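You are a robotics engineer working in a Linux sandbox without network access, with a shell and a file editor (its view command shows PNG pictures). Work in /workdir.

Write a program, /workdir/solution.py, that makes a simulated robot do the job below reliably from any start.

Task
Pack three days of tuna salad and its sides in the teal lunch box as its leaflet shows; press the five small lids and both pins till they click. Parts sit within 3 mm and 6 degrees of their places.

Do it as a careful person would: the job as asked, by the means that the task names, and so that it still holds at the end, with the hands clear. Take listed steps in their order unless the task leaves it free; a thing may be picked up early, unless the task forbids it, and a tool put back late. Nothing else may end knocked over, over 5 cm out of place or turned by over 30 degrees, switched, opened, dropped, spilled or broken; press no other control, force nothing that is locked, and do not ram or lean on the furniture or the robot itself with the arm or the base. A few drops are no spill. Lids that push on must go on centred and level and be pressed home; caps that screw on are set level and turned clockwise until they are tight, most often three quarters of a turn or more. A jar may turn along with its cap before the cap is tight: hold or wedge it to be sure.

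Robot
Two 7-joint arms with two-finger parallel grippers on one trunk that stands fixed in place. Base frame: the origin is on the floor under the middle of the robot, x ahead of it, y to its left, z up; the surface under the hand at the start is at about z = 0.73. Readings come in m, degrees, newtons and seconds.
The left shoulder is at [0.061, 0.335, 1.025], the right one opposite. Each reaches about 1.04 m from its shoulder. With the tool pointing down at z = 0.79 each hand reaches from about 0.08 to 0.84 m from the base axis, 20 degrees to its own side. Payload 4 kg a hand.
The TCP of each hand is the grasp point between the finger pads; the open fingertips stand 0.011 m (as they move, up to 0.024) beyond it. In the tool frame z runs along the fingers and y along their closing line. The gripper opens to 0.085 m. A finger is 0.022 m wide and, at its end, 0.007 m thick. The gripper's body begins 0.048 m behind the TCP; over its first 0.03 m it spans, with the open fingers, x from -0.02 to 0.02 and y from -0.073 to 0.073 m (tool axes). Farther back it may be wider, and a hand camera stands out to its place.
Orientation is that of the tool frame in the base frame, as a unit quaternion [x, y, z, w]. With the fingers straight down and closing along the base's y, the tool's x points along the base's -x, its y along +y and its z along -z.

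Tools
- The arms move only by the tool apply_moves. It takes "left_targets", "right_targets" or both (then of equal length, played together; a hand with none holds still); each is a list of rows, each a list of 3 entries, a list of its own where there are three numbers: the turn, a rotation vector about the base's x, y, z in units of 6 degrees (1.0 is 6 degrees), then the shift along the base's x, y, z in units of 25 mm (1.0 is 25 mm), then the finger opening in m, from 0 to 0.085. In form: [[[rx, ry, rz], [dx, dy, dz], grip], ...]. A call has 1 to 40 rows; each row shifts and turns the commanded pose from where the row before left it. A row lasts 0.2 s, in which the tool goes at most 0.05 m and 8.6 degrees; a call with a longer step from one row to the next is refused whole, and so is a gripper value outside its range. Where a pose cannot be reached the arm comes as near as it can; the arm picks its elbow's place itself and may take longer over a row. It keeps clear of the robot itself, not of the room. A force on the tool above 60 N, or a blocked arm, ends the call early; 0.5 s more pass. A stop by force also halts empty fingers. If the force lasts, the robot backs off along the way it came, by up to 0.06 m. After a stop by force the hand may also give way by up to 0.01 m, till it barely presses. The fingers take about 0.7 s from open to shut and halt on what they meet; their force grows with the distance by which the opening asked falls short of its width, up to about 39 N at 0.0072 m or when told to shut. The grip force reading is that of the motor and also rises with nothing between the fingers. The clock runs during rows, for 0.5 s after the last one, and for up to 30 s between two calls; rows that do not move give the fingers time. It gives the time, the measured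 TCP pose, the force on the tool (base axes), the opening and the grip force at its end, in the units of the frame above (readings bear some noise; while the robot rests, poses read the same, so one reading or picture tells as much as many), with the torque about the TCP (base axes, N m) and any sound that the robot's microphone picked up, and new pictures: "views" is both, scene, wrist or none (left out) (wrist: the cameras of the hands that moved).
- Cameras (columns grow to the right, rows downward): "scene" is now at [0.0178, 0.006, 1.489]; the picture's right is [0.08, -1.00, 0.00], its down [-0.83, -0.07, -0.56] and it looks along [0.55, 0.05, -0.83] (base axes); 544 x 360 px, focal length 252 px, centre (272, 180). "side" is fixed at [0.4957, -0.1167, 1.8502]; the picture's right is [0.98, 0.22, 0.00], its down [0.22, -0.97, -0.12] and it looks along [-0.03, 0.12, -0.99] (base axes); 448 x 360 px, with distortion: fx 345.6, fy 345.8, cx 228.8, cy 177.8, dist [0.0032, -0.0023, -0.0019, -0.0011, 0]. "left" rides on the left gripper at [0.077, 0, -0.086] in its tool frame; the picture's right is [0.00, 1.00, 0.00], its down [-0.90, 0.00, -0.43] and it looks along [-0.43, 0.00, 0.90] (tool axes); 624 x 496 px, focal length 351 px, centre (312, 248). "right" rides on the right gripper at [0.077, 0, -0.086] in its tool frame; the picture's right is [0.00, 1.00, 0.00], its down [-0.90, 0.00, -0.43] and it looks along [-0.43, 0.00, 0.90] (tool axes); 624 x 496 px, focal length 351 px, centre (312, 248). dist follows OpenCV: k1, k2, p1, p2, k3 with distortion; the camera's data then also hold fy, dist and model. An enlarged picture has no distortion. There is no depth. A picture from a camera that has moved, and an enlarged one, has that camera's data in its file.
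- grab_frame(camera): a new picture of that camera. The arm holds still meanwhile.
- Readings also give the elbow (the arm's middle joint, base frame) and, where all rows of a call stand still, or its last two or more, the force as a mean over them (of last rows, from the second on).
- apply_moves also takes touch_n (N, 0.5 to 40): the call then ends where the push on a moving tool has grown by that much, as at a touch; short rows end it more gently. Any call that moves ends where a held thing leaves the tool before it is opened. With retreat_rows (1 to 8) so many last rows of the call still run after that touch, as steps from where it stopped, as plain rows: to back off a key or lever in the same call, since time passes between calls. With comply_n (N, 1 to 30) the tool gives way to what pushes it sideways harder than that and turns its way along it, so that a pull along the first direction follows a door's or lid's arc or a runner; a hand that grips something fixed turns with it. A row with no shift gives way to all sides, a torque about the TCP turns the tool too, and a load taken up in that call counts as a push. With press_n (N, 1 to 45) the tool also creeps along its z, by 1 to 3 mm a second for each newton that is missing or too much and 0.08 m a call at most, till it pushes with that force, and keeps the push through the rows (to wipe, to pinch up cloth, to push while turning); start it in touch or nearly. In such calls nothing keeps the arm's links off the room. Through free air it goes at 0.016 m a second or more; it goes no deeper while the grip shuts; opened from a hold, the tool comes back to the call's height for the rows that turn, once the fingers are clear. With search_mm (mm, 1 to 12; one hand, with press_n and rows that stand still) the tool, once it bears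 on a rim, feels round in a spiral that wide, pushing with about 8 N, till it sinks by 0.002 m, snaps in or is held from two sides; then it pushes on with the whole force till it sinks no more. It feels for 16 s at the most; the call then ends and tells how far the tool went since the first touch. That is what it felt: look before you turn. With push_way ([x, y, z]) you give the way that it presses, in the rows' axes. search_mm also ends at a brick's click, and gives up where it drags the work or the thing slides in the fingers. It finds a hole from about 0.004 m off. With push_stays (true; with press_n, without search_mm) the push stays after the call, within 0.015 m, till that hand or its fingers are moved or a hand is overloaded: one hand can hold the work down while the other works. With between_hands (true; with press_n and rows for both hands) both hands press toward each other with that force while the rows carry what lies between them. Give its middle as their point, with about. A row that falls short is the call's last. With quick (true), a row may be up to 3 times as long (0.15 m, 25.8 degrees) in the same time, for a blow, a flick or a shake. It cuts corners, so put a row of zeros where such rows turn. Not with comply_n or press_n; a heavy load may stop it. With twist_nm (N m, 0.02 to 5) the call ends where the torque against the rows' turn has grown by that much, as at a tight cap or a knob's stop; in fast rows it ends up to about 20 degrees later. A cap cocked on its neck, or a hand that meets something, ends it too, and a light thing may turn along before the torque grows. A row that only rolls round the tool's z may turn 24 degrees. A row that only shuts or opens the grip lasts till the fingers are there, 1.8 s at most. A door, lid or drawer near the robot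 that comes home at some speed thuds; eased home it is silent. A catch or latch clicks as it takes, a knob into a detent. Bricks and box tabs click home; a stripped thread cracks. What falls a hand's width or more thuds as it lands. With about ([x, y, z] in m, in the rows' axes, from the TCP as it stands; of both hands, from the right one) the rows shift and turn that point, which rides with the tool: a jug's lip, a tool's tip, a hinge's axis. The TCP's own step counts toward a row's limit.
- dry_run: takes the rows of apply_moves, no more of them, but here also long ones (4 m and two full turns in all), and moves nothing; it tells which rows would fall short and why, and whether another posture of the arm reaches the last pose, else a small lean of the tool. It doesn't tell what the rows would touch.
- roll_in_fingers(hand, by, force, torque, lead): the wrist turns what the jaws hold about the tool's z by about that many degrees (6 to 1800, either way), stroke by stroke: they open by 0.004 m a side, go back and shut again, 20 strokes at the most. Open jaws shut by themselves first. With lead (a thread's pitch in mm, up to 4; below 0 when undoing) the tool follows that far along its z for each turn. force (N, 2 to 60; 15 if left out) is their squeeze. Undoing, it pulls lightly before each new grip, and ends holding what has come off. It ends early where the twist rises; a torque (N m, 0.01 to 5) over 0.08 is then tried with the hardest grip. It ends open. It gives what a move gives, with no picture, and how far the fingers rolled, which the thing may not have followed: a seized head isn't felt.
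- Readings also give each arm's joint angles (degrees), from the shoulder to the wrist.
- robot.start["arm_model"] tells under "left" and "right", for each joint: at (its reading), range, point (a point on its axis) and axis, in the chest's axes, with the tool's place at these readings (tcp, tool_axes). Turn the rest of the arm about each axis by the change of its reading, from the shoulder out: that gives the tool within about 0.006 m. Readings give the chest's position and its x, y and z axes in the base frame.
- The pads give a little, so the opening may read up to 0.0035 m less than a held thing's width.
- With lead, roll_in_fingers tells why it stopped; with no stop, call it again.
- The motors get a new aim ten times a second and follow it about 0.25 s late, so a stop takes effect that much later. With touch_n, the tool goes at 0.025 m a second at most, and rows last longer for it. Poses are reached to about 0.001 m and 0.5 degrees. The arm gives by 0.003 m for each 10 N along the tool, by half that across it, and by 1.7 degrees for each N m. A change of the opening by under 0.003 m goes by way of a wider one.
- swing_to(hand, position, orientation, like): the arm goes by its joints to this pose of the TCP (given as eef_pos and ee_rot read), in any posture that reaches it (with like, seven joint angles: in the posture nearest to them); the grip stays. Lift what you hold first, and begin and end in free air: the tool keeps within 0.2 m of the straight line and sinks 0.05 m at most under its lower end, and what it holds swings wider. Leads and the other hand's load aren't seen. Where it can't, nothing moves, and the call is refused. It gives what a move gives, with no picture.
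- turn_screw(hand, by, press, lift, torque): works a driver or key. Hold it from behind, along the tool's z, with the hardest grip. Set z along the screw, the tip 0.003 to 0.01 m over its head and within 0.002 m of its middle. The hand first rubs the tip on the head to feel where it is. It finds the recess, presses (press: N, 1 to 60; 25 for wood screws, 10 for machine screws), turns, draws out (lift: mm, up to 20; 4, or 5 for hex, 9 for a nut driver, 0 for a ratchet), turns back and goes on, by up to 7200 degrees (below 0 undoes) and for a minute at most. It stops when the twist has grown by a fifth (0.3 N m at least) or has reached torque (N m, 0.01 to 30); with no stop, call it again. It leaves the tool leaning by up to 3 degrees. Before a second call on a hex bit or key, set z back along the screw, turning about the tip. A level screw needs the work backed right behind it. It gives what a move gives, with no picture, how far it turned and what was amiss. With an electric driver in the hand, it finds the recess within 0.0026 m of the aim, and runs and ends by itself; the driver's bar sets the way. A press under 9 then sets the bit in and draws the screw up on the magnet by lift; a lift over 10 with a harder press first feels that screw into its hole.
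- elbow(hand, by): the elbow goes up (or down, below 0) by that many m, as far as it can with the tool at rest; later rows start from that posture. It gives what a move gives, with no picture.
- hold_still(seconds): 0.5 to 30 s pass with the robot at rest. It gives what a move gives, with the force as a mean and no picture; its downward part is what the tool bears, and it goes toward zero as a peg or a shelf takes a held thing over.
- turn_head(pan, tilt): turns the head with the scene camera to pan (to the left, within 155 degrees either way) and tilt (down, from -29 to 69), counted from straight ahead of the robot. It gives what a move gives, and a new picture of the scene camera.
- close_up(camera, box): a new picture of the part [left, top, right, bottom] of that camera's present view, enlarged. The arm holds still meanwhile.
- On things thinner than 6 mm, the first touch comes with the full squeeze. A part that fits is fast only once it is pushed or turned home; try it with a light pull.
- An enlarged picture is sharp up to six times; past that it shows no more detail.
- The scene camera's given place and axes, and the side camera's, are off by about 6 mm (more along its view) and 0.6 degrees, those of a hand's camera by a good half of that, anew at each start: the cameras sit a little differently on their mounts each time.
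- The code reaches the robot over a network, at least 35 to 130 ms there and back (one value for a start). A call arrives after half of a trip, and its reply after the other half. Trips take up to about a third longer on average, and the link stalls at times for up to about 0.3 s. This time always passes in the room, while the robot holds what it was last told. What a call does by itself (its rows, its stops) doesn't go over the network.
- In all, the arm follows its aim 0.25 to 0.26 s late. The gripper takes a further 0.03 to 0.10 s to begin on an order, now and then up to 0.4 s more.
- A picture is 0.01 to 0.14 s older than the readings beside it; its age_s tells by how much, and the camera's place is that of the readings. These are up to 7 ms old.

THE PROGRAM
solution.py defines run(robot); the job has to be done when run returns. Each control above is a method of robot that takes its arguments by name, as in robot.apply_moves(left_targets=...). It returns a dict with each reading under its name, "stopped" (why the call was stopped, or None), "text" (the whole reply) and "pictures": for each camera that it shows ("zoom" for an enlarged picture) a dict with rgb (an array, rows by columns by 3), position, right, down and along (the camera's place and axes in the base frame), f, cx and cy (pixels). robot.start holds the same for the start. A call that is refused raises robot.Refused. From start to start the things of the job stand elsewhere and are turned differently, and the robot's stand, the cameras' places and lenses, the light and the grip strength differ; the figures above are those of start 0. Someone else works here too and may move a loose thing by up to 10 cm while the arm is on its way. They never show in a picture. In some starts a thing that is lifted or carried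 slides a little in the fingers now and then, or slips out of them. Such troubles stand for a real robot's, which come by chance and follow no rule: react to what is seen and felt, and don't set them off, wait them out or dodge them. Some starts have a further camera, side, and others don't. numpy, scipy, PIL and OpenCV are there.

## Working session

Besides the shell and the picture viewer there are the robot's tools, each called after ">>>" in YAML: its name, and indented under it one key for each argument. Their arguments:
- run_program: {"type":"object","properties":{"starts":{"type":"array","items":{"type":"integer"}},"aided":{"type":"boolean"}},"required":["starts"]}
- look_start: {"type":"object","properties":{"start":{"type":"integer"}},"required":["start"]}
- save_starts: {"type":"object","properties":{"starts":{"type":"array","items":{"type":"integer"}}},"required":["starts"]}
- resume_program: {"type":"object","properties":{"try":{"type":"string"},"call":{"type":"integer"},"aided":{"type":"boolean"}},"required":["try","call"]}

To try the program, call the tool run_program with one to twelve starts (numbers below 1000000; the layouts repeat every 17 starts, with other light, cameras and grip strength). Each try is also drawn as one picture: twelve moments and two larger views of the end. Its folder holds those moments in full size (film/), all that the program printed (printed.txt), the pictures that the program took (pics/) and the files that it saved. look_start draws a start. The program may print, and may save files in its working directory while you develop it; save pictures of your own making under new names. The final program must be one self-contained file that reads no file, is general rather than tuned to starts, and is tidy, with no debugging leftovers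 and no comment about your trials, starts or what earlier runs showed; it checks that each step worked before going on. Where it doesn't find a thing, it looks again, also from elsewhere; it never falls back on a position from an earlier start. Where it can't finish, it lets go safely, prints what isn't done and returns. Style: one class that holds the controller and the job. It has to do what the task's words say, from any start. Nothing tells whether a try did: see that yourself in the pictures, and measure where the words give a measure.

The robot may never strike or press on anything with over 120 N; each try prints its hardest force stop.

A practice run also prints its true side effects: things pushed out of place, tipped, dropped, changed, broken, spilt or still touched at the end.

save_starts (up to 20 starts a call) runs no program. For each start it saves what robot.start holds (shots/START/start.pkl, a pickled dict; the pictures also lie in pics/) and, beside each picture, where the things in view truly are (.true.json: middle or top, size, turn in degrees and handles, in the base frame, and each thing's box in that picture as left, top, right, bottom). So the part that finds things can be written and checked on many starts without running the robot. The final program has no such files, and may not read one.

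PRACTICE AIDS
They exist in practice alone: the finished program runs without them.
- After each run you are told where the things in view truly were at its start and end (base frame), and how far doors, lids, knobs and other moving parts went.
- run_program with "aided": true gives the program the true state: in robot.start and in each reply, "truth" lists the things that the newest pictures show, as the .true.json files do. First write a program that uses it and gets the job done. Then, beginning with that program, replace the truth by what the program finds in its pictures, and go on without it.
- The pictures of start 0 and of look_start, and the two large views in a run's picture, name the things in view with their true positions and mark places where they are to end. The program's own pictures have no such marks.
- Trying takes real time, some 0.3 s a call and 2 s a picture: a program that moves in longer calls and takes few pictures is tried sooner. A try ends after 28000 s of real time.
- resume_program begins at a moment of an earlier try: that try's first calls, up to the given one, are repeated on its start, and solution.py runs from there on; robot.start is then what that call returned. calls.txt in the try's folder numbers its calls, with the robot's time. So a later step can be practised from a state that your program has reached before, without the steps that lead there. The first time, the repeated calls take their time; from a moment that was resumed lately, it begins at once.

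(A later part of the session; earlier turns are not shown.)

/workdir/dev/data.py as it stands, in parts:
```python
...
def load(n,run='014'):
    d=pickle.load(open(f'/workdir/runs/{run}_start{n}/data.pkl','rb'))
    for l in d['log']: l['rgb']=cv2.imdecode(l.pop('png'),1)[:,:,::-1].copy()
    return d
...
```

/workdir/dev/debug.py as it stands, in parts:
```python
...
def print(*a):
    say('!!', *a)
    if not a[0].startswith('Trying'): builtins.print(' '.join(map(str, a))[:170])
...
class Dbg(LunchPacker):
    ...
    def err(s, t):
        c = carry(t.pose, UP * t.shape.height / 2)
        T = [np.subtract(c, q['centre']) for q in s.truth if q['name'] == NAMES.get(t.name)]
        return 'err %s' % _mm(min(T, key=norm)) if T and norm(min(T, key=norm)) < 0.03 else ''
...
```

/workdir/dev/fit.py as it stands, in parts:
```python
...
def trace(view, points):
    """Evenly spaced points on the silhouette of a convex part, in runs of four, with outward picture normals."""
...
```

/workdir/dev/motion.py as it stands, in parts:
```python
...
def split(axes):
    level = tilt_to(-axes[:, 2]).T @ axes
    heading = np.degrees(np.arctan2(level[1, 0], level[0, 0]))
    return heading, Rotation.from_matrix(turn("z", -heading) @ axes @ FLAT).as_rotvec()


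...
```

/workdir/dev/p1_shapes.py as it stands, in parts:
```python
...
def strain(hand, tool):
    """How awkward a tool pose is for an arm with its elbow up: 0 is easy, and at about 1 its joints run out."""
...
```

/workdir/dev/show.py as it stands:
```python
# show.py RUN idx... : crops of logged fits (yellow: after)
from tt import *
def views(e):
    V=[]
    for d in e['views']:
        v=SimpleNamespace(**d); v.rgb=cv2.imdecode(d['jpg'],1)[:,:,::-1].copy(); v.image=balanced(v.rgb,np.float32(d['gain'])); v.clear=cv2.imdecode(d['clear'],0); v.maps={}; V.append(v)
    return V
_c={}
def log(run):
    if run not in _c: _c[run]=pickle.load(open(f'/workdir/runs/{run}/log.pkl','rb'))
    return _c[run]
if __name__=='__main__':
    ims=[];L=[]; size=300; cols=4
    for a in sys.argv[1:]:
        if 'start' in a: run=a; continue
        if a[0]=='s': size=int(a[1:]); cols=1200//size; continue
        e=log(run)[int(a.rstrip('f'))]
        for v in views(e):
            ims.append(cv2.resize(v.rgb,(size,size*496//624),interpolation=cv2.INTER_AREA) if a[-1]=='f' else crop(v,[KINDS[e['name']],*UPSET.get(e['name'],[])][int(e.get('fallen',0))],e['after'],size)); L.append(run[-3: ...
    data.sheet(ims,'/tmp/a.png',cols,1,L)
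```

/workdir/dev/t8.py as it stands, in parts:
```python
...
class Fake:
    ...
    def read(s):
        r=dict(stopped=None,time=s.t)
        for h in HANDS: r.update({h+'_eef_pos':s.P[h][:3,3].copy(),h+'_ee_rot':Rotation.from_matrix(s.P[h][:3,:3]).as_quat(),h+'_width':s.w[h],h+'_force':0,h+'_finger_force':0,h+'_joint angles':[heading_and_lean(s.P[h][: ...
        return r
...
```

```bash
cd /workdir; cat > dev/st <<'E'
#!/bin/bash
# st RUN NAME [nth] [maxlines]: trace of one step, compact
W=${W:-150} /workdir/dev/lg /workdir/runs/$1 | awk -v n="STEP $2 t" -v k=${3:-1} '/^STEP/{p=0; if (index($0,n)==1 && ++c==k) p=1} p' | grep -v -e "carry at" -e "sightings .* \[\]" -e "^!! Trying again: the .* slipped" -e "SHORT travel [0-9]\.[0-9]mm" | sed -e 's/^ *//' -e 's/, /,/g' -e 's/0\.\([0-9][0-9][0-9]*\)/.\1/g' -e 's/ (.*s) t=.*//' -e 's/ -> .* FINAL/ F/' -e 's/ strain.*//' -e 's/!! Trying again: /!! /' | head -${4:-60}
E
chmod +x dev/st; dev/st 023_start35 "ice pack" 1 44; echo; dev/st 023_start36 "ice pack" 1 24; echo;  dev/st 023_start47 "ice pack" 1 40
```

```text
STEP ice pack t=56 call 33
plan ice pack left [.438,.22,.792] h-90 l0 F
#2 refit ice pack sure .91 like .99 d [0.5,0.4,-0.4] tilt 0.3 err [0.2,0.5,-0.2]
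width .0239 45.1
INJECTED drop of ice pack row 2 at [.551,.204,.866] h-90 l0
SHORT travel 38.7mm 0.1deg left [.589,.196,.867] h-90 l0 at [.551,.204,.867] h-90 l0
sightings upright ['1.03/.52 [.459,.222,.726] t16']
sightings fallen ['1.28/.64 [.459,.222,.742] t1']
#3 identify 20s ice pack FALLEN [.458,.222,.742] t0 err [0.2,0.3,0.0]
plan ice pack left [.458,.242,.777] h-90 l0 F
#4 refit ice pack sure .92 like .64 d [0.4,-0.3,0.2] tilt 0.9 err [0.6,0.4,0.0]
call 61 row 2 (left hand): TOUCH F [-0.6,-0.4,0.1]
SPREAD [-0.4,0.4,-0.2]
call 64 row 6 (left hand): TOUCH F [0.6,-0.3,-0.3]
!! the fingers didn't get hold of the ice pack.
plan ice pack left [.459,.242,.777] h90 l0 F
#5 refit ice pack sure .77 like .89 d [-1.2,-0.5,-0.3] tilt 0.1 err [-0.6,-0.2,0.0]
call 69 row 2 (left hand): TOUCH F [2.1,0.1,1.2]
SPREAD [-0.2,0.3,-1.2]
call 73 row 4 (left hand): TOUCH F [0.1,1.6,1.4]
!! the fingers didn't get hold of the ice pack.
plan ice pack right [.457,.202,.777] h90 l0 F
DRAG ice pack [.457 .222 .754] call 74
call 77 row 9 (right hand): TOUCH F [-0.1,0.2,1.1]
dragged to [.442,.206,.816] h-0 l0
sightings upright ['.98/.54 [.465,.223,.744] t52']
sightings fallen ['1.05/.56 [.447,.221,.742] t2']
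#6 identify 19s ice pack FALLEN [.447,.221,.742] t0 err [-0.2,-0.5,0.0]
plan ice pack right [.45,.179,.777] h95 l0 F
#7 refit ice pack sure .68 like .57 d [0.2,-0.3,-0.5] tilt 0.3 err [-0.0,-0.9,0.0]
call 101 row 3 (right hand): TOUCH F [-0.2,0.6,1.2]
SPREAD [-0.1,0.2,-0.7]
call 105 row 3 (right hand): TOUCH F [-0.7,-0.9,0.3]
!! the fingers didn't get hold of the ice pack.
plan ice pack left [.451,.178,.777] h-85 l0 F
#8 refit ice pack sure .63w like .99 d [-8.8,1.4,-2.5] tilt 1.4 err [-0.9,1.1,-2.5]
#9 refit ice pack sure .64 like .99 d [0.2,0.4,-0.1] tilt 1.5 err [-0.8,1.2,-2.6]
call 112 row 2 (left hand): TOUCH F [0.0,0.0,0.0]
SPREAD [-0.7,0.9,-0.2]
width .0466 44.7
!! the fingers didn't get hold of the ice pack.
plan ice pack right [.436,.263,.776] h93 l2 F
DRAG ice pack [.438 .221 .751] call 119
call 122 row 9 (right hand): TOUCH F [-0.2,-0.6,0.0]

STEP ice pack t=54 call 33
plan ice pack left [.488,.12,.792] h-90 l0 F
#2 refit ice pack sure .90 like .93 d [-0.1,-0.2,-0.2] tilt 0.3 err [0.1,0.3,-0.2]
width .0237 35.7
INJECTED drop of ice pack row 1 at [.563,.107,.867] h-90 l0
SHORT travel 77.4mm 0.3deg left [.64,.096,.87] h-90 l0 at [.563,.107,.867] h-90 l0
sightings upright ['1.16/.64 [.495,.12,.751] t30']
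sightings fallen ['1.29/.82 [.517,.12,.759] t50']
#3 identify 34s ice pack FALLEN [.517,.12,.759] t50 err [-0.2,0.7,0.9]
NO PLAN ice pack [.517,.12,.759] h-179 l130
DRAG ice pack [.508 .12  .767] call 57
call 59 row 10 (left hand): TOUCH F [0.1,0.5,0.1]
dragged to [.498,.125,.838] h-90 l0
sightings upright ['1.13/.64 [.495,.12,.752] t30']
sightings fallen ['.82/.55 [0.5,.12,.744] t44']
#4 identify 63s ice pack [.495,.12,.752] t30 err [-2.0,0.8,4.5]
plan ice pack left [.52,.12,.795] h-90 l30 F
#5 refit ice pack sure .47w like .79 d [0.1,-0.4,-3.3] tilt 30.3 err [-1.6,0.4,1.1]
#6 refit ice pack sure .50 like .77 d [-1.9,0.1,0.7] tilt 33.2 err [-2.6,0.2,1.2]
call 81 row 7 (left hand): TOUCH F [0.0,0.0,0.4]
!! the fingers didn't get hold of the ice pack.
NO PLAN ice pack [.493,.12,.749] h176 l147
DRAG ice pack [.505 .119 .767] call 82
call 84 row 11 (left hand): TOUCH F [0.0,-0.3,0.6]

STEP ice pack t=52 call 33
plan ice pack left [.437,.318,.792] h-90 l0 F
#2 refit ice pack sure .90 like .99 d [0.2,0.1,-0.2] tilt 0.2 err [-0.1,0.0,-0.2]
width .0241 23.8
INJECTED drop of ice pack row 3 at [.59,.294,.869] h-90 l0
sightings upright ['1.14/.86 [.437,.315,.753] t70']
sightings fallen ['1.63/.84 [.413,.315,.749] t18']
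#3 identify 13s ice pack [.437,.315,.753] t70 err [0.3,0.1,-0.4]
NO PLAN ice pack [.437,.315,.753] h-179 l110
DRAG ice pack [.416 .315 .761] call 57
call 59 row 9 (left hand): TOUCH F [0.1,-1.0,1.2]
dragged to [.426,.311,.837] h-90 l0
sightings upright ['1.11/.83 [.437,.315,.753] t70']
sightings fallen ['1.60/.83 [.413,.315,.749] t19']
#4 identify 11s ice pack [.437,.315,.753] t70 err [-0.3,-0.0,-0.6]
NO PLAN ice pack [.437,.315,.753] h-180 l110
DRAG ice pack [.417 .315 .76 ] call 77
call 79 row 10 (left hand): TOUCH F [0.4,-0.5,0.9]
dragged to [.429,.317,.834] h-90 l0
sightings upright ['1.11/.84 [.437,.315,.753] t70']
sightings fallen ['1.61/.83 [.413,.315,.749] t18']
#5 identify 15s ice pack [.437,.315,.753] t70 err [-0.2,0.0,-0.6]
NO PLAN ice pack [.437,.315,.753] h-180 l110
DRAG ice pack [.417 .315 .76 ] call 97
call 99 row 10 (left hand): TOUCH F [0.4,1.1,0.4]
dragged to [.429,.317,.835] h-90 l0
sightings upright ['1.14/.86 [.437,.315,.753] t70']
sightings fallen ['1.62/.84 [.413,.315,.749] t17']
#6 identify 4s ice pack [.437,.315,.753] t70 err [-0.3,-0.2,-0.6]
NO PLAN ice pack [.437,.315,.753] h-180 l110
DRAG ice pack [.417 .315 .76 ] call 117
call 119 row 10 (left hand): TOUCH F [0.2,0.6,0.1]
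dragged to [.43,.315,.836] h-90 l0
sightings upright ['1.11/.84 [.437,.315,.753] t71']
sightings fallen ['1.62/.83 [.413,.315,.749] t18']
#7 identify 5s ice pack [.437,.315,.753] t71 err [-0.3,0.1,-0.9]
NO PLAN ice pack [.437,.315,.753] h-180 l109
DRAG ice pack [.417 .315 .76 ] call 137
call 139 row 10 (left hand): TOUCH F [0.5,0.3,0.9]
dragged to [.428,.31,.837] h-90 l0
```

```bash
cd /workdir; for a in "45 divider 1" "45 divider 2" "51 divider 1" "51 divider 2"; do set -- $a; o=$(W=135 dev/st 023_start$1 $2 $3 100); echo "$o" | grep -q "!!" && { echo "== $a"; echo "$o" | grep -v sightings | head -24; }; done
```

```text
== 45 divider 2
STEP divider t=1047 call 440
plan divider right [.408,.255,.779] h90 l0 F
#94 refit divider sure .84 like .62 d [-0.1,-0.2,0.9] tilt 1.0 err [0.4,0.3,1.0]
width .0393 30.2
TURN OVER divider call 446
INJECTED drop of divider row 1 at [.415,.214,.88] h77 l7
SHORT travel 231.5mm 84.2deg right [.45,0.0,.96] h0 l45 at [.415,.214,.88] h77 l7
#95 identify 20s divider FALLEN [.411,.277,.756] t0 err [-0.6,-0.5,0.1]
plan divider right [.412,.257,.779] h91 l0 F
#96 refit divider sure .85 like .71 d [0.2,-0.0,0.9] tilt 1.0 err [-0.3,-0.5,1.0]
width .0388 30.0
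TURN OVER divider call 471
call 472 row 7 (right hand): the held thing left the tool; the commanded pose is now the measured one | F [2.7,-1.7,1.4]
SHORT travel 221.7mm 80.3deg right [.45,0.0,.96] h0 l45 at [.419,.205,.882] h73 l8
#97 identify 56s divider FALLEN [.493,.228,.742] t0 err [-0.3,-0.0,0.9]
plan divider left [.492,.208,.766] h-93 l0 F
call 491 row 8 (left hand): the force on the tool passed its limit at 60 N (the readings are from after the stop); the commanded 
SHORT travel 32.3mm 4.8deg left [.492,.208,.794] h-93 l0 at [.49,.209,.826] h-94 l5
!! row 8 (left hand): the force on the tool passed its limit at 60 N (the readings are from after the stop); the commande
plan divider left [.492,.208,.766] h-93 l0 F
call 493 row 8 (left hand): the force on the tool passed its limit at 76 N (the readings are from after the stop); the commanded 
SHORT travel 30.7mm 1.4deg left [.492,.208,.794] h-93 l0 at [.494,.208,.824] h-94 l1
!! row 8 (left hand): the force on the tool passed its limit at 76 N (the readings are from after the stop); the commande
plan divider left [.492,.208,.766] h-93 l0 F
== 51 divider 2
STEP divider t=864 call 387
plan divider left [.39,.125,.796] h-90 l0 F
#87 refit divider sure .92 like .89 d [-0.4,-0.1,-0.0] tilt 0.5 err [0.7,0.5,0.6]
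width .0027 33.9
call 393 heard thud |  | F [1.5,1.0,-0.6]
INJECTED drop of divider row 1 at [.407,.117,.906] h-82 l0
call 394 heard thud |  | F [-0.6,0.1,0.0]
SHORT travel 203.4mm 82.1deg left [.603,.062,.911] h-0 l0 at [.407,.118,.906] h-82 l0
#88 identify 42s divider [.414,.098,.837] t0 
plan divider left [.414,.098,.887] h-89 l0 F
#89 refit divider sure .31w like .00 d [-7.1,2.4,1.1] tilt 1.2 
!! the divider isn't where it was.
#90 identify 70s divider MISSING
#91 identify 117s divider FALLEN [.733,.233,.727] t0 
plan divider left [.733,.253,.751] h-90 l0 F
#92 refit divider sure .31 like .30 d [1.8,-0.2,0.0] tilt 1.3 
!! the divider isn't where it was.
#93 identify 54s divider FALLEN [.777,.151,.75] t59 
NO PLAN divider [.777,.151,.75] h175 l121
DRAG divider [.776 .151 .751] call 480
call 481 [('left OOR','row 12 (row 12: joint 4 at its end (1 is at the shoulder); short by .012 m and 0.0 degrees)')]
SHORT travel 11.1mm 0.5deg left [.776,.151,.819] h-135 l0 at [.767,.155,.825] h-135 l0
call 482 row 12 (left hand): TOUCH F [0.2,0.0,0.6]
dragged to [.739,.152,.773] h-135 l0
```

```bash
cd /workdir; for n in 35 36 44 45 46 47 48 49 50 51; do for k in 1 2; do o=$(W=125 dev/st 023_start$n pin $k 300); echo "$o" | grep -q "INJECTED" && { echo "== $n pin $k: $(echo "$o" | grep -c '^plan') plans, $(echo "$o" | tail -1 | cut -c1-60)"; echo "$o" | grep -e identify -e '!!' -e "NO PLAN"| head -4; }; done; done
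```

```text
== 35 pin 1: 2 plans, done pin in box frame [0.0,109.1,44.0]
#128 identify 20s pin [.352,.031,.745] t0 
== 36 pin 1: 2 plans, done pin in box frame [-0.0,109.1,44.0]
#117 identify 6s pin [.402,-.072,.746] t0 
== 44 pin 1: 9 plans, done pin in box frame [0.0,109.1,44.0]
!! the left arm falls short.
!! the left arm falls short.
!! the left arm falls short.
!! the left arm falls short.
== 45 pin 1: 11 plans, !! SKIPPED pin the pin couldn't be put in its place
#110 identify 4s pin MISSING
#111 identify 32s pin [0.9,-.531,.747] t89 
!! the fingers didn't get hold of the pin.
!! the fingers didn't get hold of the pin.
== 45 pin 2: 2 plans, END t=1750 pictures 215 cpu 655
#123 identify 7s pin [.401,.03,.744] t0 
!! The lunch box is packed and pinned shut.
== 47 pin 1: 12 plans, !! SKIPPED pin the pin couldn't be put in its place
#116 identify 6s pin [.349,.122,.75] t91 
!! the fingers didn't get hold of the pin.
!! the pin isn't where it was.
#125 identify 5s pin [.338,.014,.743] t84 
== 48 pin 2: 1 plans, END t=1467 pictures 220 cpu 530
#101 identify 8s pin MISSING
#102 identify 19s pin MISSING
#103 identify 23s pin MISSING
!! SKIPPED pin can't find the pin
== 49 pin 1: 12 plans, !! SKIPPED pin the pin couldn't be put in its place
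#324 identify 14s pin [.53,.154,.745] t85 
!! the fingers didn't get hold of the pin.
!! the pin isn't where it was.
#327 identify 2s pin MISSING
== 49 pin 2: 2 plans, END t=3626 pictures 596 cpu 834
#356 identify 9s pin [.402,-.074,.745] t0 
!! The lunch box is packed and pinned shut.
== 50 pin 2: 6 plans, END t=1366 pictures 172 cpu 538
#85 identify 12s pin [.359,.044,.75] t90 
!! the fingers didn't get hold of the pin.
!! the fingers didn't get hold of the pin.
#89 identify 5s pin [.368,.052,.755] t94 
== 51 pin 1: 12 plans, !! SKIPPED pin the pin couldn't be put in its place
#117 identify 8s pin [.564,.152,.84] t87 
!! the pin isn't where it was.
#119 identify 5s pin [.564,.152,.848] t83 
#121 identify 14s pin [.737,.333,.724] t66 
```

```bash
cd /workdir; W=130 dev/st 023_start47 pin 1 300 | grep -v -e sightings -e SHORT| head -24; echo; W=130 dev/st 023_start50 pin 2 300 | grep -v -e sightings -e SHORT| head -34; echo;  W=170 dev/st 023_start44 pin 1 300 | head -6; cd dev; python3 show.py s300 023_start47 117f 118f 119f 023_start50 86f 87f 023_start49 325f 023_start51 118f 023_start45 112f
```

```text
STEP pin t=1584 call 751
plan pin left [.352,.128,.832] h-108 l0 F
#115 refit pin sure .80 like .31 d [0.1,-0.4,-0.0] tilt 0.4 
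width .0159 23.9
call 757 row 7 (left hand): the held thing left the tool; the commanded pose is now the measured one | F [0.1,0.1,0.3]
INJECTED drop of pin row 15 at [.363,.146,.95] h-102 l0
#116 identify 6s pin [.349,.122,.75] t91 
plan pin left [.419,.131,.767] h7 l7 -> [.416,.002,.768] h-45 l0 rest
#117 refit pin sure .57w like .94 d [-0.0,3.6,1.7] tilt 91.2 
width .0152 23.4
#118 hold pin sure .61 d [-0.5,0.0,-0.6] rot [0.1,-0.2,0.6] 
call 783 row 8 (left hand): TOUCH F [0.5,0.0,0.5]
#119 refit pin sure .50w like -.17 d [2.9,-5.9,-2.7] tilt 83.6 
#120 refit pin sure .51 like -.17 d [-0.3,0.3,0.4] tilt 84.0 
plan pin right [.429,-.015,.766] h-45 l39 F
#121 refit pin sure .45w like .45 d [-1.7,1.3,3.7] tilt 85.2 
#122 refit pin sure .66w like .72 d [-3.9,3.4,0.5] tilt 85.0 
#123 refit pin sure .69 like .72 d [-0.2,0.1,-0.1] tilt 85.1 
width .0001 13.8
!! the fingers didn't get hold of the pin.
plan pin right [.424,-.01,.768] h-45 l40 F
#124 refit pin sure .34w like .60 d [-2.1,-1.3,0.7] tilt 84.0 
!! the pin isn't where it was.
#125 identify 5s pin [.338,.014,.743] t84 

STEP pin t=1107 call 512
plan pin left [.35,-.022,.832] h-135 l10 F
#84 refit pin sure .77 like .64 d [0.6,0.5,0.0] tilt 0.3 
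width .0155 43.0
call 518 heard thud |  | F [-0.6,0.2,-0.6]
INJECTED drop of pin row 3 at [.452,.03,.954] h-113 l10
#85 identify 12s pin [.359,.044,.75] t90 
plan pin right [.44,.02,.765] h-17 l45 F
#86 refit pin sure .55 like -.23 d [0.4,0.4,1.6] tilt 92.0 
call 539 row 4 (right hand): TOUCH F [-0.8,-0.4,2.9]
!! the fingers didn't get hold of the pin.
plan pin right [.44,.02,.764] h-17 l47 F
#87 refit pin sure .58w like -.17 d [0.2,0.1,4.0] tilt 93.1 
#88 refit pin sure .58 like -.19 d [0.1,0.0,0.3] tilt 93.3 
call 544 row 3 (right hand): TOUCH F [-0.3,-0.4,-0.2]
!! the fingers didn't get hold of the pin.
plan pin right [.441,.019,.766] h-18 l48 F
DRAG pin [.396 .034 .753] call 545
call 548 row 8 (left hand): TOUCH F [0.0,-0.3,0.5]
dragged to [.425,.05,.801] h-105 l0
#89 identify 5s pin [.368,.052,.755] t94 
plan pin right [.429,.031,.77] h-19 l11 -> [.412,-.007,.768] h90 l21 rest
#90 refit pin sure .62w like .64 d [-1.6,-6.3,1.5] tilt 95.1 
#91 refit pin sure .66 like .64 d [-0.1,-0.2,1.1] tilt 96.2 
width .0157 43.5
#92 hold pin sure .78 d [0.6,-0.0,0.3] rot [0.1,-3.4,-0.1] 
call 577 row 8 (right hand): TOUCH F [0.6,-0.6,0.0]
#93 refit pin sure .62 like .64 d [0.3,-0.4,0.5] tilt 84.6 
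plan pin right [.412,.016,.767] h90 l40 F
#94 refit pin sure .66 like .76 d [0.0,-0.5,1.1] tilt 85.5 
width .0001 31.7
SPREAD [-0.2,-0.4,-0.2]
width .0157 39.5
#95 hold pin sure .64 d [0.2,-0.0,0.0] rot [-0.6,-0.4,-0.3] 

STEP pin t=2037 call 750
plan pin left [0.3,.078,.833] h-135 l10 F
call 751 [('left OOR','row 10 (row 10: joint 1 at its end (1 is at the shoulder); short by .007 m and 2.0 degrees)')]
call 752 [('left OOR','row 1 (row 1: joint 1 at its end (1 is at the shoulder); short by .021 m and 5.0 degrees)')]
SHORT travel 42.9mm 9.9deg left [.295,.073,.87] h-135 l10 at [.317,.088,.904] h-125 l7
!! the left arm falls short.
```

View /tmp/a.png

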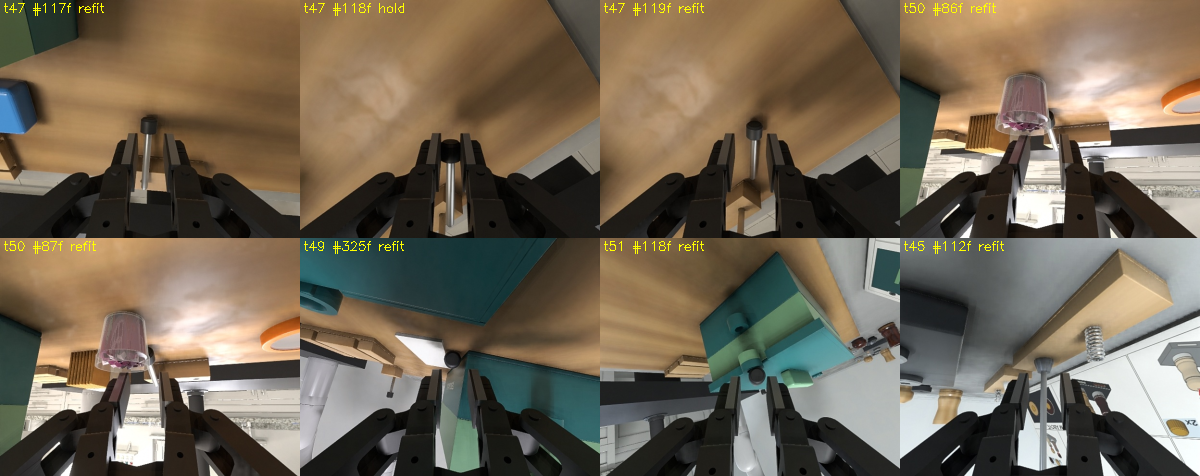

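```bash
cd /workdir; cat > dev/drops_summary.py <<'E'
import sys,re,glob
for r in sorted(sum((glob.glob('/workdir/runs/%s/trace.txt'%a) for a in sys.argv[1:]),[])):
    T=open(r).read().split('\nSTEP ')[1:]
    for s in T:
        if 'INJECTED' in s or 'SKIP' in s or 'slipped' in s:
            name=s.split(' t=')[0]; ids=re.findall(r'identify \d+s ([^;\n]*)',s); first=re.sub(r' err.*','',ids[0].replace(name+' ','')).replace(', ',',').replace('0.','.') if ids else ''
            ok='  done' in s
            if ok and s.count('  plan')<=3 and not 'TURN' in s and len(ids)<2 and re.search(r't[0-9] ?$',first): continue
            print(r.split('/')[-2][-2:],name,'OK' if ok else 'FAIL','plans',s.count('  plan'),'turn',s.count('TURN'),s.count('turned over'),'drag',s.count('DRAG'),'ids',len(ids),'|',first)
E
python3 dev/drops_summary.py '023_*'; cat runs/023_*/trace.txt | grep -c INJECTED
```

```text
35 ice pack FAIL plans 12 turn 0 0 drag 3 ids 4 | FALLEN [.458,.222,.742] t0
35 tub OK plans 3 turn 0 0 drag 0 ids 2 | [.526,.235,.757] t26
35 tub OK plans 3 turn 0 0 drag 0 ids 2 | [.531,-.358,.73] t0
35 mayonnaise OK plans 2 turn 0 0 drag 0 ids 1 | [.44,-.142,.756] t83
35 onion OK plans 3 turn 0 0 drag 0 ids 1 | [.419,-.037,.756] t84
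35 divider OK plans 3 turn 0 0 drag 0 ids 2 | [.367,.223,.747] t8
35 box lid OK plans 2 turn 0 0 drag 0 ids 2 | MISSING
36 ice pack FAIL plans 4 turn 0 0 drag 8 ids 9 | FALLEN [.517,.12,.759] t50
36 tub OK plans 5 turn 0 0 drag 0 ids 1 | FALLEN [.676,-.108,.754] t59
36 pin FAIL plans 5 turn 0 0 drag 0 ids 4 | [.468,-.086,.75] t89 
44 ice pack FAIL plans 5 turn 1 1 drag 7 ids 8 | FALLEN [.415,.269,.757] t43
44 tub FAIL plans 11 turn 0 0 drag 0 ids 2 | [.541,.068,.742] t0
44 tub OK plans 10 turn 0 0 drag 0 ids 1 | [.472,-.021,.742] t0
44 tub OK plans 4 turn 0 0 drag 0 ids 1 | [.657,-.02,.73] t0
44 orange lid FAIL plans 0 turn 0 0 drag 0 ids 0 | 
44 mustard FAIL plans 12 turn 0 0 drag 0 ids 0 | 
44 red lid FAIL plans 0 turn 0 0 drag 0 ids 0 | 
44 red lid FAIL plans 12 turn 0 0 drag 0 ids 0 | 
44 celery FAIL plans 12 turn 0 0 drag 0 ids 0 | 
44 divider OK plans 4 turn 2 1 drag 0 ids 2 | FALLEN [.294,.275,.755] t0
44 pin OK plans 9 turn 0 0 drag 0 ids 1 | [.343,.048,.744] t85 
45 tub OK plans 5 turn 0 0 drag 0 ids 2 | [.65,.076,.767] t85
45 orange lid OK plans 2 turn 0 0 drag 0 ids 1 | [.574,.156,.797] t18
45 divider FAIL plans 12 turn 2 0 drag 0 ids 2 | FALLEN [.411,.277,.756] t0
45 pin FAIL plans 11 turn 0 0 drag 3 ids 2 | MISSING
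46 celery FAIL plans 2 turn 1 0 drag 0 ids 4 | FALLEN [.512,-.134,.742] t0
46 divider OK plans 4 turn 2 1 drag 0 ids 1 | FALLEN [.367,.179,.756] t0
47 ice pack FAIL plans 1 turn 0 0 drag 11 ids 11 | [.437,.315,.753] t70
47 red lid OK plans 4 turn 0 0 drag 0 ids 2 | [.539,-.167,.73] t0 
47 celery OK plans 3 turn 0 0 drag 0 ids 1 | [.739,-.104,.744] t83
47 pin FAIL plans 12 turn 0 0 drag 1 ids 5 | [.349,.122,.75] t91 
48 ice pack OK plans 3 turn 0 0 drag 0 ids 2 | [.431,.224,.742] t0
48 tub FAIL plans 1 turn 0 0 drag 0 ids 3 | MISSING
48 orange lid FAIL plans 0 turn 0 0 drag 0 ids 0 | 
48 divider OK plans 3 turn 2 1 drag 0 ids 1 | FALLEN [.342,.232,.756] t0
48 pin FAIL plans 1 turn 0 0 drag 0 ids 3 | MISSING
49 divider FAIL plans 12 turn 0 0 drag 0 ids 2 | FALLEN [.504,.185,.742] t0
49 crackers FAIL plans 12 turn 0 0 drag 0 ids 1 | [.435,.036,.742] t0
49 box lid FAIL plans 12 turn 0 0 drag 0 ids 1 | [.454,.414,.742] t0
49 pin FAIL plans 12 turn 0 0 drag 1 ids 20 | [.53,.154,.745] t85 
50 tub FAIL plans 1 turn 0 0 drag 0 ids 3 | MISSING
50 orange lid FAIL plans 0 turn 0 0 drag 0 ids 0 | 
50 red lid OK plans 2 turn 0 0 drag 0 ids 1 | [.515,-.215,.741] t34 
50 onion FAIL plans 1 turn 0 0 drag 0 ids 0 | 
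50 celery OK plans 2 turn 0 0 drag 0 ids 1 | [.588,-.152,.756] t83
50 crackers FAIL plans 1 turn 0 0 drag 0 ids 0 | 
50 pin OK plans 6 turn 0 0 drag 1 ids 2 | [.359,.044,.75] t90 
51 mustard OK plans 5 turn 1 1 drag 0 ids 2 | [.398,-.206,.742] t0
51 divider FAIL plans 6 turn 0 0 drag 6 ids 8 | [.414,.098,.837] t0 
51 crackers OK plans 2 turn 0 0 drag 1 ids 2 | [.536,.039,.818] t32
51 pin FAIL plans 12 turn 0 0 drag 1 ids 4 | [.564,.152,.84] t87 
91
```

```bash
cd /workdir; W=200 dev/lg runs/023_start44 | grep -A12 "TURN OVER" | grep -v -e sightings -e carry | head -14 | sed 's/, /,/g'; echo; W=200 dev/st 023_start44 mustard 1 9;  W=200 dev/lg runs/023_start44 | grep "SHORT" | tail -30 | head -2; echo; W=150 dev/st 023_start50 onion 1 14; W=150 dev/st 023_start50 crackers 1 8;
```

```text
  TURN OVER ice pack call 226
   #14 hold ice pack sure 0.95 d [-0.0,0.0,0.4] rot [-0.1,0.5,0.1] err [0.0,-0.9,-0.2]
    width 0.0242 20.8
  turned over [85.5,-47.7,78.0,105.0,46.0,88.4,-44.7] [7.1,20.9,-6.2,118.6,-61.8,48.0,34.1]
  NO PLAN ice pack [0.408,-0.003,0.924] h89 l135
!! SKIPPED ice pack the ice pack couldn't be put in its place
      call 238 row 1 (right hand): TOUCH F [-0.2,0.7,2.1]
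STEP tub t=555 call 241
  plan tub left [0.539,0.066,0.786] h-108 l10 -> [0.479,0.306,0.791] h-54 l10 FINAL (5.3s) t=555
      call 243 [('left OOR','row 17 (row 17: joint 1 at its end (1 is at the shoulder); short by 0.006 m and 1.0 degrees)')]
--
  TURN OVER divider call 648
      call 649 heard thud |  | F [-0.5,0.2,-0.1]
   INJECTED drop of divider row 15 at [0.453,-0.0,0.958] h-0 l45

STEP mustard t=1146 call 460
plan mustard left [.375,-.063,.786] h-117 l0 F
call 461 [('left OOR','row 7 (row 7: joint 1 at its end (1 is at the shoulder); short by .025 m and 6.0 degrees)')]
call 462 [('left OOR','row 1 (row 1: joint 1 at its end (1 is at the shoulder); short by .035 m and 7.0 degrees)')]
SHORT travel 107.9mm 20.6deg left [.375,-.063,.825] h-117 l0 at [.408,.02,.886] h-97 l3
!! the left arm falls short.
plan mustard left [.375,-.063,.786] h-90 l0 F
call 463 [('left OOR','row 1 (row 1: joint 1 at its end (1 is at the shoulder); short by .036 m and 2.0 degrees)')]
call 464 [('left OOR','row 1 (row 1: joint 1 at its end (1 is at the shoulder); short by .036 m and 2.0 degrees)')]
   SHORT travel 237.9mm 124.4deg left [0.405, -0.201, 0.812] h54 l10 at [0.399, 0.024, 0.89] h-70 l3 strain 0.48 [175.3, -57.8, 95.4, 102.7, 61.0, 76.3, -23.8] w 0.0443
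   SHORT travel 261.4mm 50.7deg left [0.33, -0.204, 0.813] h-126 l0 at [0.338, 0.041, 0.905] h-75 l0 strain 0.00 [175.3, -53.5, 92.2, 109.3, 55.7, 76.5, -24.5] w 0.0443

STEP onion t=787 call 347
plan onion left [.474,.023,.786] h-99 l0 F
#60 refit onion sure .75 like .78 d [0.4,0.0,0.0] tilt 0.6 err [0.4,-0.1,0.2]
width .0358 43.4
call 354 heard thud |  | F [-0.7,-0.4,-0.8]
INJECTED drop of onion row 3 at [.498,.077,.902] h-77 l0
SHORT travel 57.0mm 22.2deg left [.522,.129,.906] h-54 l0 at [.498,.077,.902] h-77 l0
call 356 [('left OOR','row 20 (row 20: joint 1 at its end (1 is at the shoulder); short by .007 m and 2.0 degrees)')]
call 357 [('left OOR','row 1 (row 1: joint 1 at its end (1 is at the shoulder); short by .017 m and 5.0 degrees)')]
SHORT travel 34.5mm 10.0deg left [.55,0.6,1.02] h90 l0 at [.547,.566,1.012] h80 l0
!! the left arm falls short.
call 358 [('left OOR','row 1 (row 1: joint 1 at its end (1 is at the shoulder); short by .018 m and 5.0 degrees)')]
call 359 [('left OOR','row 1 (row 1: joint 1 at its end (1 is at the shoulder); short by .017 m and 5.0 degrees)')]
SHORT travel 33.1mm 9.5deg left [.55,0.6,1.02] h90 l0 at [.547,.568,1.014] h81 l0
STEP crackers t=1000 call 449
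plan crackers left [.382,.095,.793] h0 l0 F
#76 refit crackers sure .83 like .97 d [-0.3,-0.5,-0.1] tilt 0.4 err [-0.4,-0.1,-0.5]
width .0319 42.0
INJECTED drop of crackers row 2 at [.449,.136,.91] h-0 l0
SHORT travel 118.8mm 0.4deg left [.552,.195,.912] h-0 l0 at [.449,.136,.91] h-0 l0
call 457 [('left OOR','row 12 (row 12: joint 1 at its end (1 is at the shoulder); short by .033 m and 6.0 degrees)')]
call 458 [('left OOR','row 1 (row 1: joint 1 at its end (1 is at the shoulder); short by .031 m and 6.0 degrees)')]
```

```bash
cd /workdir; W=150 dev/st 023_start46 celery 1 14; echo; W=130 dev/st 023_start44 tub 1 60 | grep -e plan -e '!!' -e lower -e identify | head -22; echo;  W=130 dev/st 023_start49 crackers 1 60 | grep -v -e sightings | head -16; W=140 dev/lg runs/023_start49 | grep -e "^STEP" -e "  done" | sed -n '17,32p' | paste - - | cut -c1-110
```

```text
STEP celery t=757 call 358
plan celery right [.55,-.289,.774] h-63 l0 F
#73 refit celery sure .73 like .96 d [0.0,0.3,-0.0] tilt 0.2 err [0.3,0.6,0.2]
width .0357 39.4
call 365 heard thud | row 22 (right hand): the held thing left the tool; the commanded pose is now the measured one | F [-0.8,0.2,0.6]
SHORT travel 122.1mm 62.2deg right [.583,.079,.906] h126 l0 at [.571,-.042,.903] h64 l0
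sightings upright ['1.07/.44 [.513,-.133,.724] t5']
sightings fallen ['1.35/.65 [.512,-.134,.741] t0']
#74 identify 10s celery FALLEN [.512,-.134,.742] t0 err [0.3,0.3,0.2]
plan celery left [.512,-.134,.786] h-110 l0 F
#75 refit celery sure .58 like .48 d [-0.5,-0.3,-0.1] tilt 0.6 err [-0.5,0.0,0.2]
width .0316 39.4
TURN OVER celery call 387
call 388 heard thud |  | F [1.0,-0.2,0.3]

plan tub left [.539,.066,.786] h-108 l10 F
!! the left arm falls short.
plan tub left [.54,.066,.786] h-81 l10 F
!! the left arm falls short.
plan tub left [.541,.066,.786] h-54 l10 F
!! the left arm falls short.
plan tub left [.542,.067,.786] h-27 l10 F
!! the left arm falls short.
plan tub left [.542,.068,.786] h0 l10 F
!! the left arm falls short.
plan tub left [.542,.069,.786] h27 l10 F
!! the left arm falls short.
plan tub left [.541,.07,.786] h54 l10 F
#16 identify 157s tub [.541,.068,.742] t0 err [-0.1,-0.8,0.5]
plan tub left [.542,.07,.786] h54 l10 F
!! the box isn't where it was.
#20 identify 132s tub [.32,.514,.774] t84 err [-0.7,0.1,-0.8]; box [.518,.244,.742] t0 err [-0.5,-0.6,-0.4]
plan tub left [.287,.517,.789] h0 l15 -> [.536,-.072,.78] h45 l0 rest
!! the left arm falls short.
plan tub left [.497,.028,.856] h38 l2 -> [.546,-.049,.78] h-90 l0 rest

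STEP crackers t=949 call 420
plan crackers left [.434,.038,.793] h-0 l0 F
#88 refit crackers sure .84 like .83 d [-0.1,-0.2,-0.0] tilt 0.5 err [-0.7,0.1,-0.5]
width .0322 28.7
INJECTED drop of crackers row 2 at [.499,.074,.908] h0 l0
SHORT travel 121.5mm 0.1deg left [.603,.137,.911] h0 l0 at [.499,.074,.908] h0 l0
#89 identify 4s crackers [.435,.036,.742] t0 err [0.3,-0.2,-0.5]
plan crackers left [.435,.036,.793] h0 l0 F
#90 refit crackers sure .83 like .71 d [0.1,-0.3,-0.1] tilt 0.6 err [0.1,-0.3,-0.5]
width .0321 29.0
#91 hold crackers sure .94 d [-0.2,-0.1,0.0] rot [0.1,0.3,-0.1] err [-0.2,0.4,-0.7]
#92 refit tier sure .91 like .70 d [0.6,-0.8,0.0] tilt 0.1 err [-0.1,0.4,0.4]
call 453 row 16 (left hand): TOUCH F [-0.5,-1.5,0.6]
lower False [-0.8,1.3,35.2] F [-0.5,-1.5,0.6] clicked False
#93 hold crackers sure .94 d [-0.1,-0.0,0.1] rot [-0.1,0.1,-0.0] err [0.6,0.4,-0.7]
#94 refit tier sure .89 like .71 d [0.0,0.1,-0.1] tilt 0.0 err [-0.1,0.6,0.3]
STEP mustard t=415 call 197	  done mustard in box frame [-30.0, 65.8, 58.1]
STEP mayonnaise t=506 call 235	  done mayonnaise in box frame [31.2, 65.8, 58.4]
STEP red lid t=548 call 254	  done red lid in box frame [-30.0, 65.9, 86.6]
STEP red lid t=628 call 292	  done red lid in box frame [31.3, 66.2, 86.9]
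STEP onion t=686 call 318	  done onion in box frame [-30.3, -66.6, 58.2]
STEP celery t=718 call 332	  done celery in box frame [31.4, -66.2, 58.1]
STEP divider t=752 call 346	  done divider in box frame [0.3, 33.1, 57.7]
STEP divider t=786 call 363	STEP crackers t=949 call 420
```

```bash
cd /workdir; for r in runs/01[89]_* runs/02*_*; do [ -f $r/trace.txt ] || continue; a=$(grep -c "joint 1 at its end" $r/trace.txt); b=$(grep -o "joint [0-9] at its end" $r/trace.txt | sort | uniq -c | awk '{printf "j%s:%s ",$3,$1}'); c=$(grep -oE "\[-?[0-9.]+, -[0-9.]+(, -?[0-9.]+){5}\]" $r/trace.txt | head -2 | tr -d ' ' | tr '\n' ' '); [ -n "$b$c" ] && echo "$r $b $c"; done; python3 - <<'E'
import pickle,numpy as np
s=pickle.load(open('/workdir/shots/0/start.pkl','rb'))
for h in ('left','right'):
    m=s['arm_model'][h]; print(h,{k:np.round(v,3).tolist() for k,v in m.items() if k in('at','range')})
for n in range(0,17,2):
    s=pickle.load(open(f'/workdir/shots/{n}/start.pkl','rb')); print(s['left_joint angles'],s['right_joint angles'])
E
grep -n "swing" -r dev/*.py | head -5; cat runs/017*/printed.txt | grep -i -e swing -e elbow | head -8 | cut -c1-250
```

```text
runs/023_start44 j1:159  [154.9,-45.0,115.6,107.5,52.9,68.2,27.8] [85.5,-47.7,78.0,105.0,46.0,88.4,-44.7] 
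runs/023_start45 j4:8  
runs/023_start47 j4:30  
runs/023_start49 j4:2  
runs/023_start50 j1:44  [-118.2,-53.3,-132.3,66.4,-47.3,71.0,66.6] [-124.3,-42.3,-130.0,85.7,-33.9,67.9,76.5] 
runs/023_start51 j4:11  
left {'at': [5.85, 32.8, -32.41, 71.15, 17.11, 80.72, 143.2], 'range': [[-175.0, 175.0], [-126.0, 126.0], [-175.0, 175.0], [2.0, 145.0], [-175.0, 175.0], [-117.0, 117.0], [-175.0, 175.0]]}
right {'at': [36.45, 28.38, 64.04, 84.27, -25.51, 83.08, -152.1], 'range': [[-175.0, 175.0], [-126.0, 126.0], [-175.0, 175.0], [2.0, 145.0], [-175.0, 175.0], [-117.0, 117.0], [-175.0, 175.0]]}
[5.8, 32.8, -32.4, 71.2, 17.1, 80.7, 143.2] [36.4, 28.4, 64.0, 84.3, -25.5, 83.1, -152.1]
[13.0, 21.4, -26.0, 77.9, 9.3, 82.7, 141.3] [-30.4, 35.2, -68.8, 90.5, 33.4, 77.5, 137.7]
[14.2, 21.4, -25.0, 75.9, 8.9, 84.5, 141.5] [27.3, 25.8, 50.1, 91.7, -20.5, 72.2, -153.6]
[-3.0, 21.8, -43.9, 84.4, 15.2, 79.9, 138.5] [-27.8, 26.7, -54.7, 92.0, 22.5, 73.1, 149.3]
[-11.3, 19.5, -50.0, 84.7, 14.9, 82.8, 141.0] [-48.0, 35.5, -88.1, 89.8, 35.5, 89.0, 139.7]
[36.6, 32.9, 68.2, 88.8, -30.8, 79.4, -145.8] [6.8, 22.4, -34.4, 80.2, 12.6, 81.2, 139.0]
[-0.1, 18.6, -35.5, 87.0, 10.9, 77.9, 143.7] [29.2, 35.6, 52.9, 79.0, -28.2, 79.1, -156.3]
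[-2.8, 13.1, -31.9, 84.2, 6.9, 84.7, 150.9] [1.3, 32.0, -36.6, 73.3, 18.7, 80.5, 143.3]
[-41.0, 41.8, -79.7, 89.6, 41.4, 83.3, 138.8] [-23.7, 31.7, -63.4, 81.0, 28.2, 84.2, 141.2]
dev/motion.py:77:            swing = np.hypot(goal_heading - heading, np.degrees(np.linalg.norm(goal_lean - lean)))
dev/motion.py:79:            count = int(max(np.linalg.norm(shift) / step, swing / 8)) + 1
dev/p1_shapes.py:351:    shift, swing = (goal - here)[:3, 3], np.hypot(goal_heading - heading, np.degrees(norm(goal_lean - lean)))
dev/p1_shapes.py:354:            for share in np.linspace(0, 1, int(max(norm(shift) / pace, swing / 8)) + 2)]
dev/x_servo.py:32:        for how in ('swing', 'back'):
```

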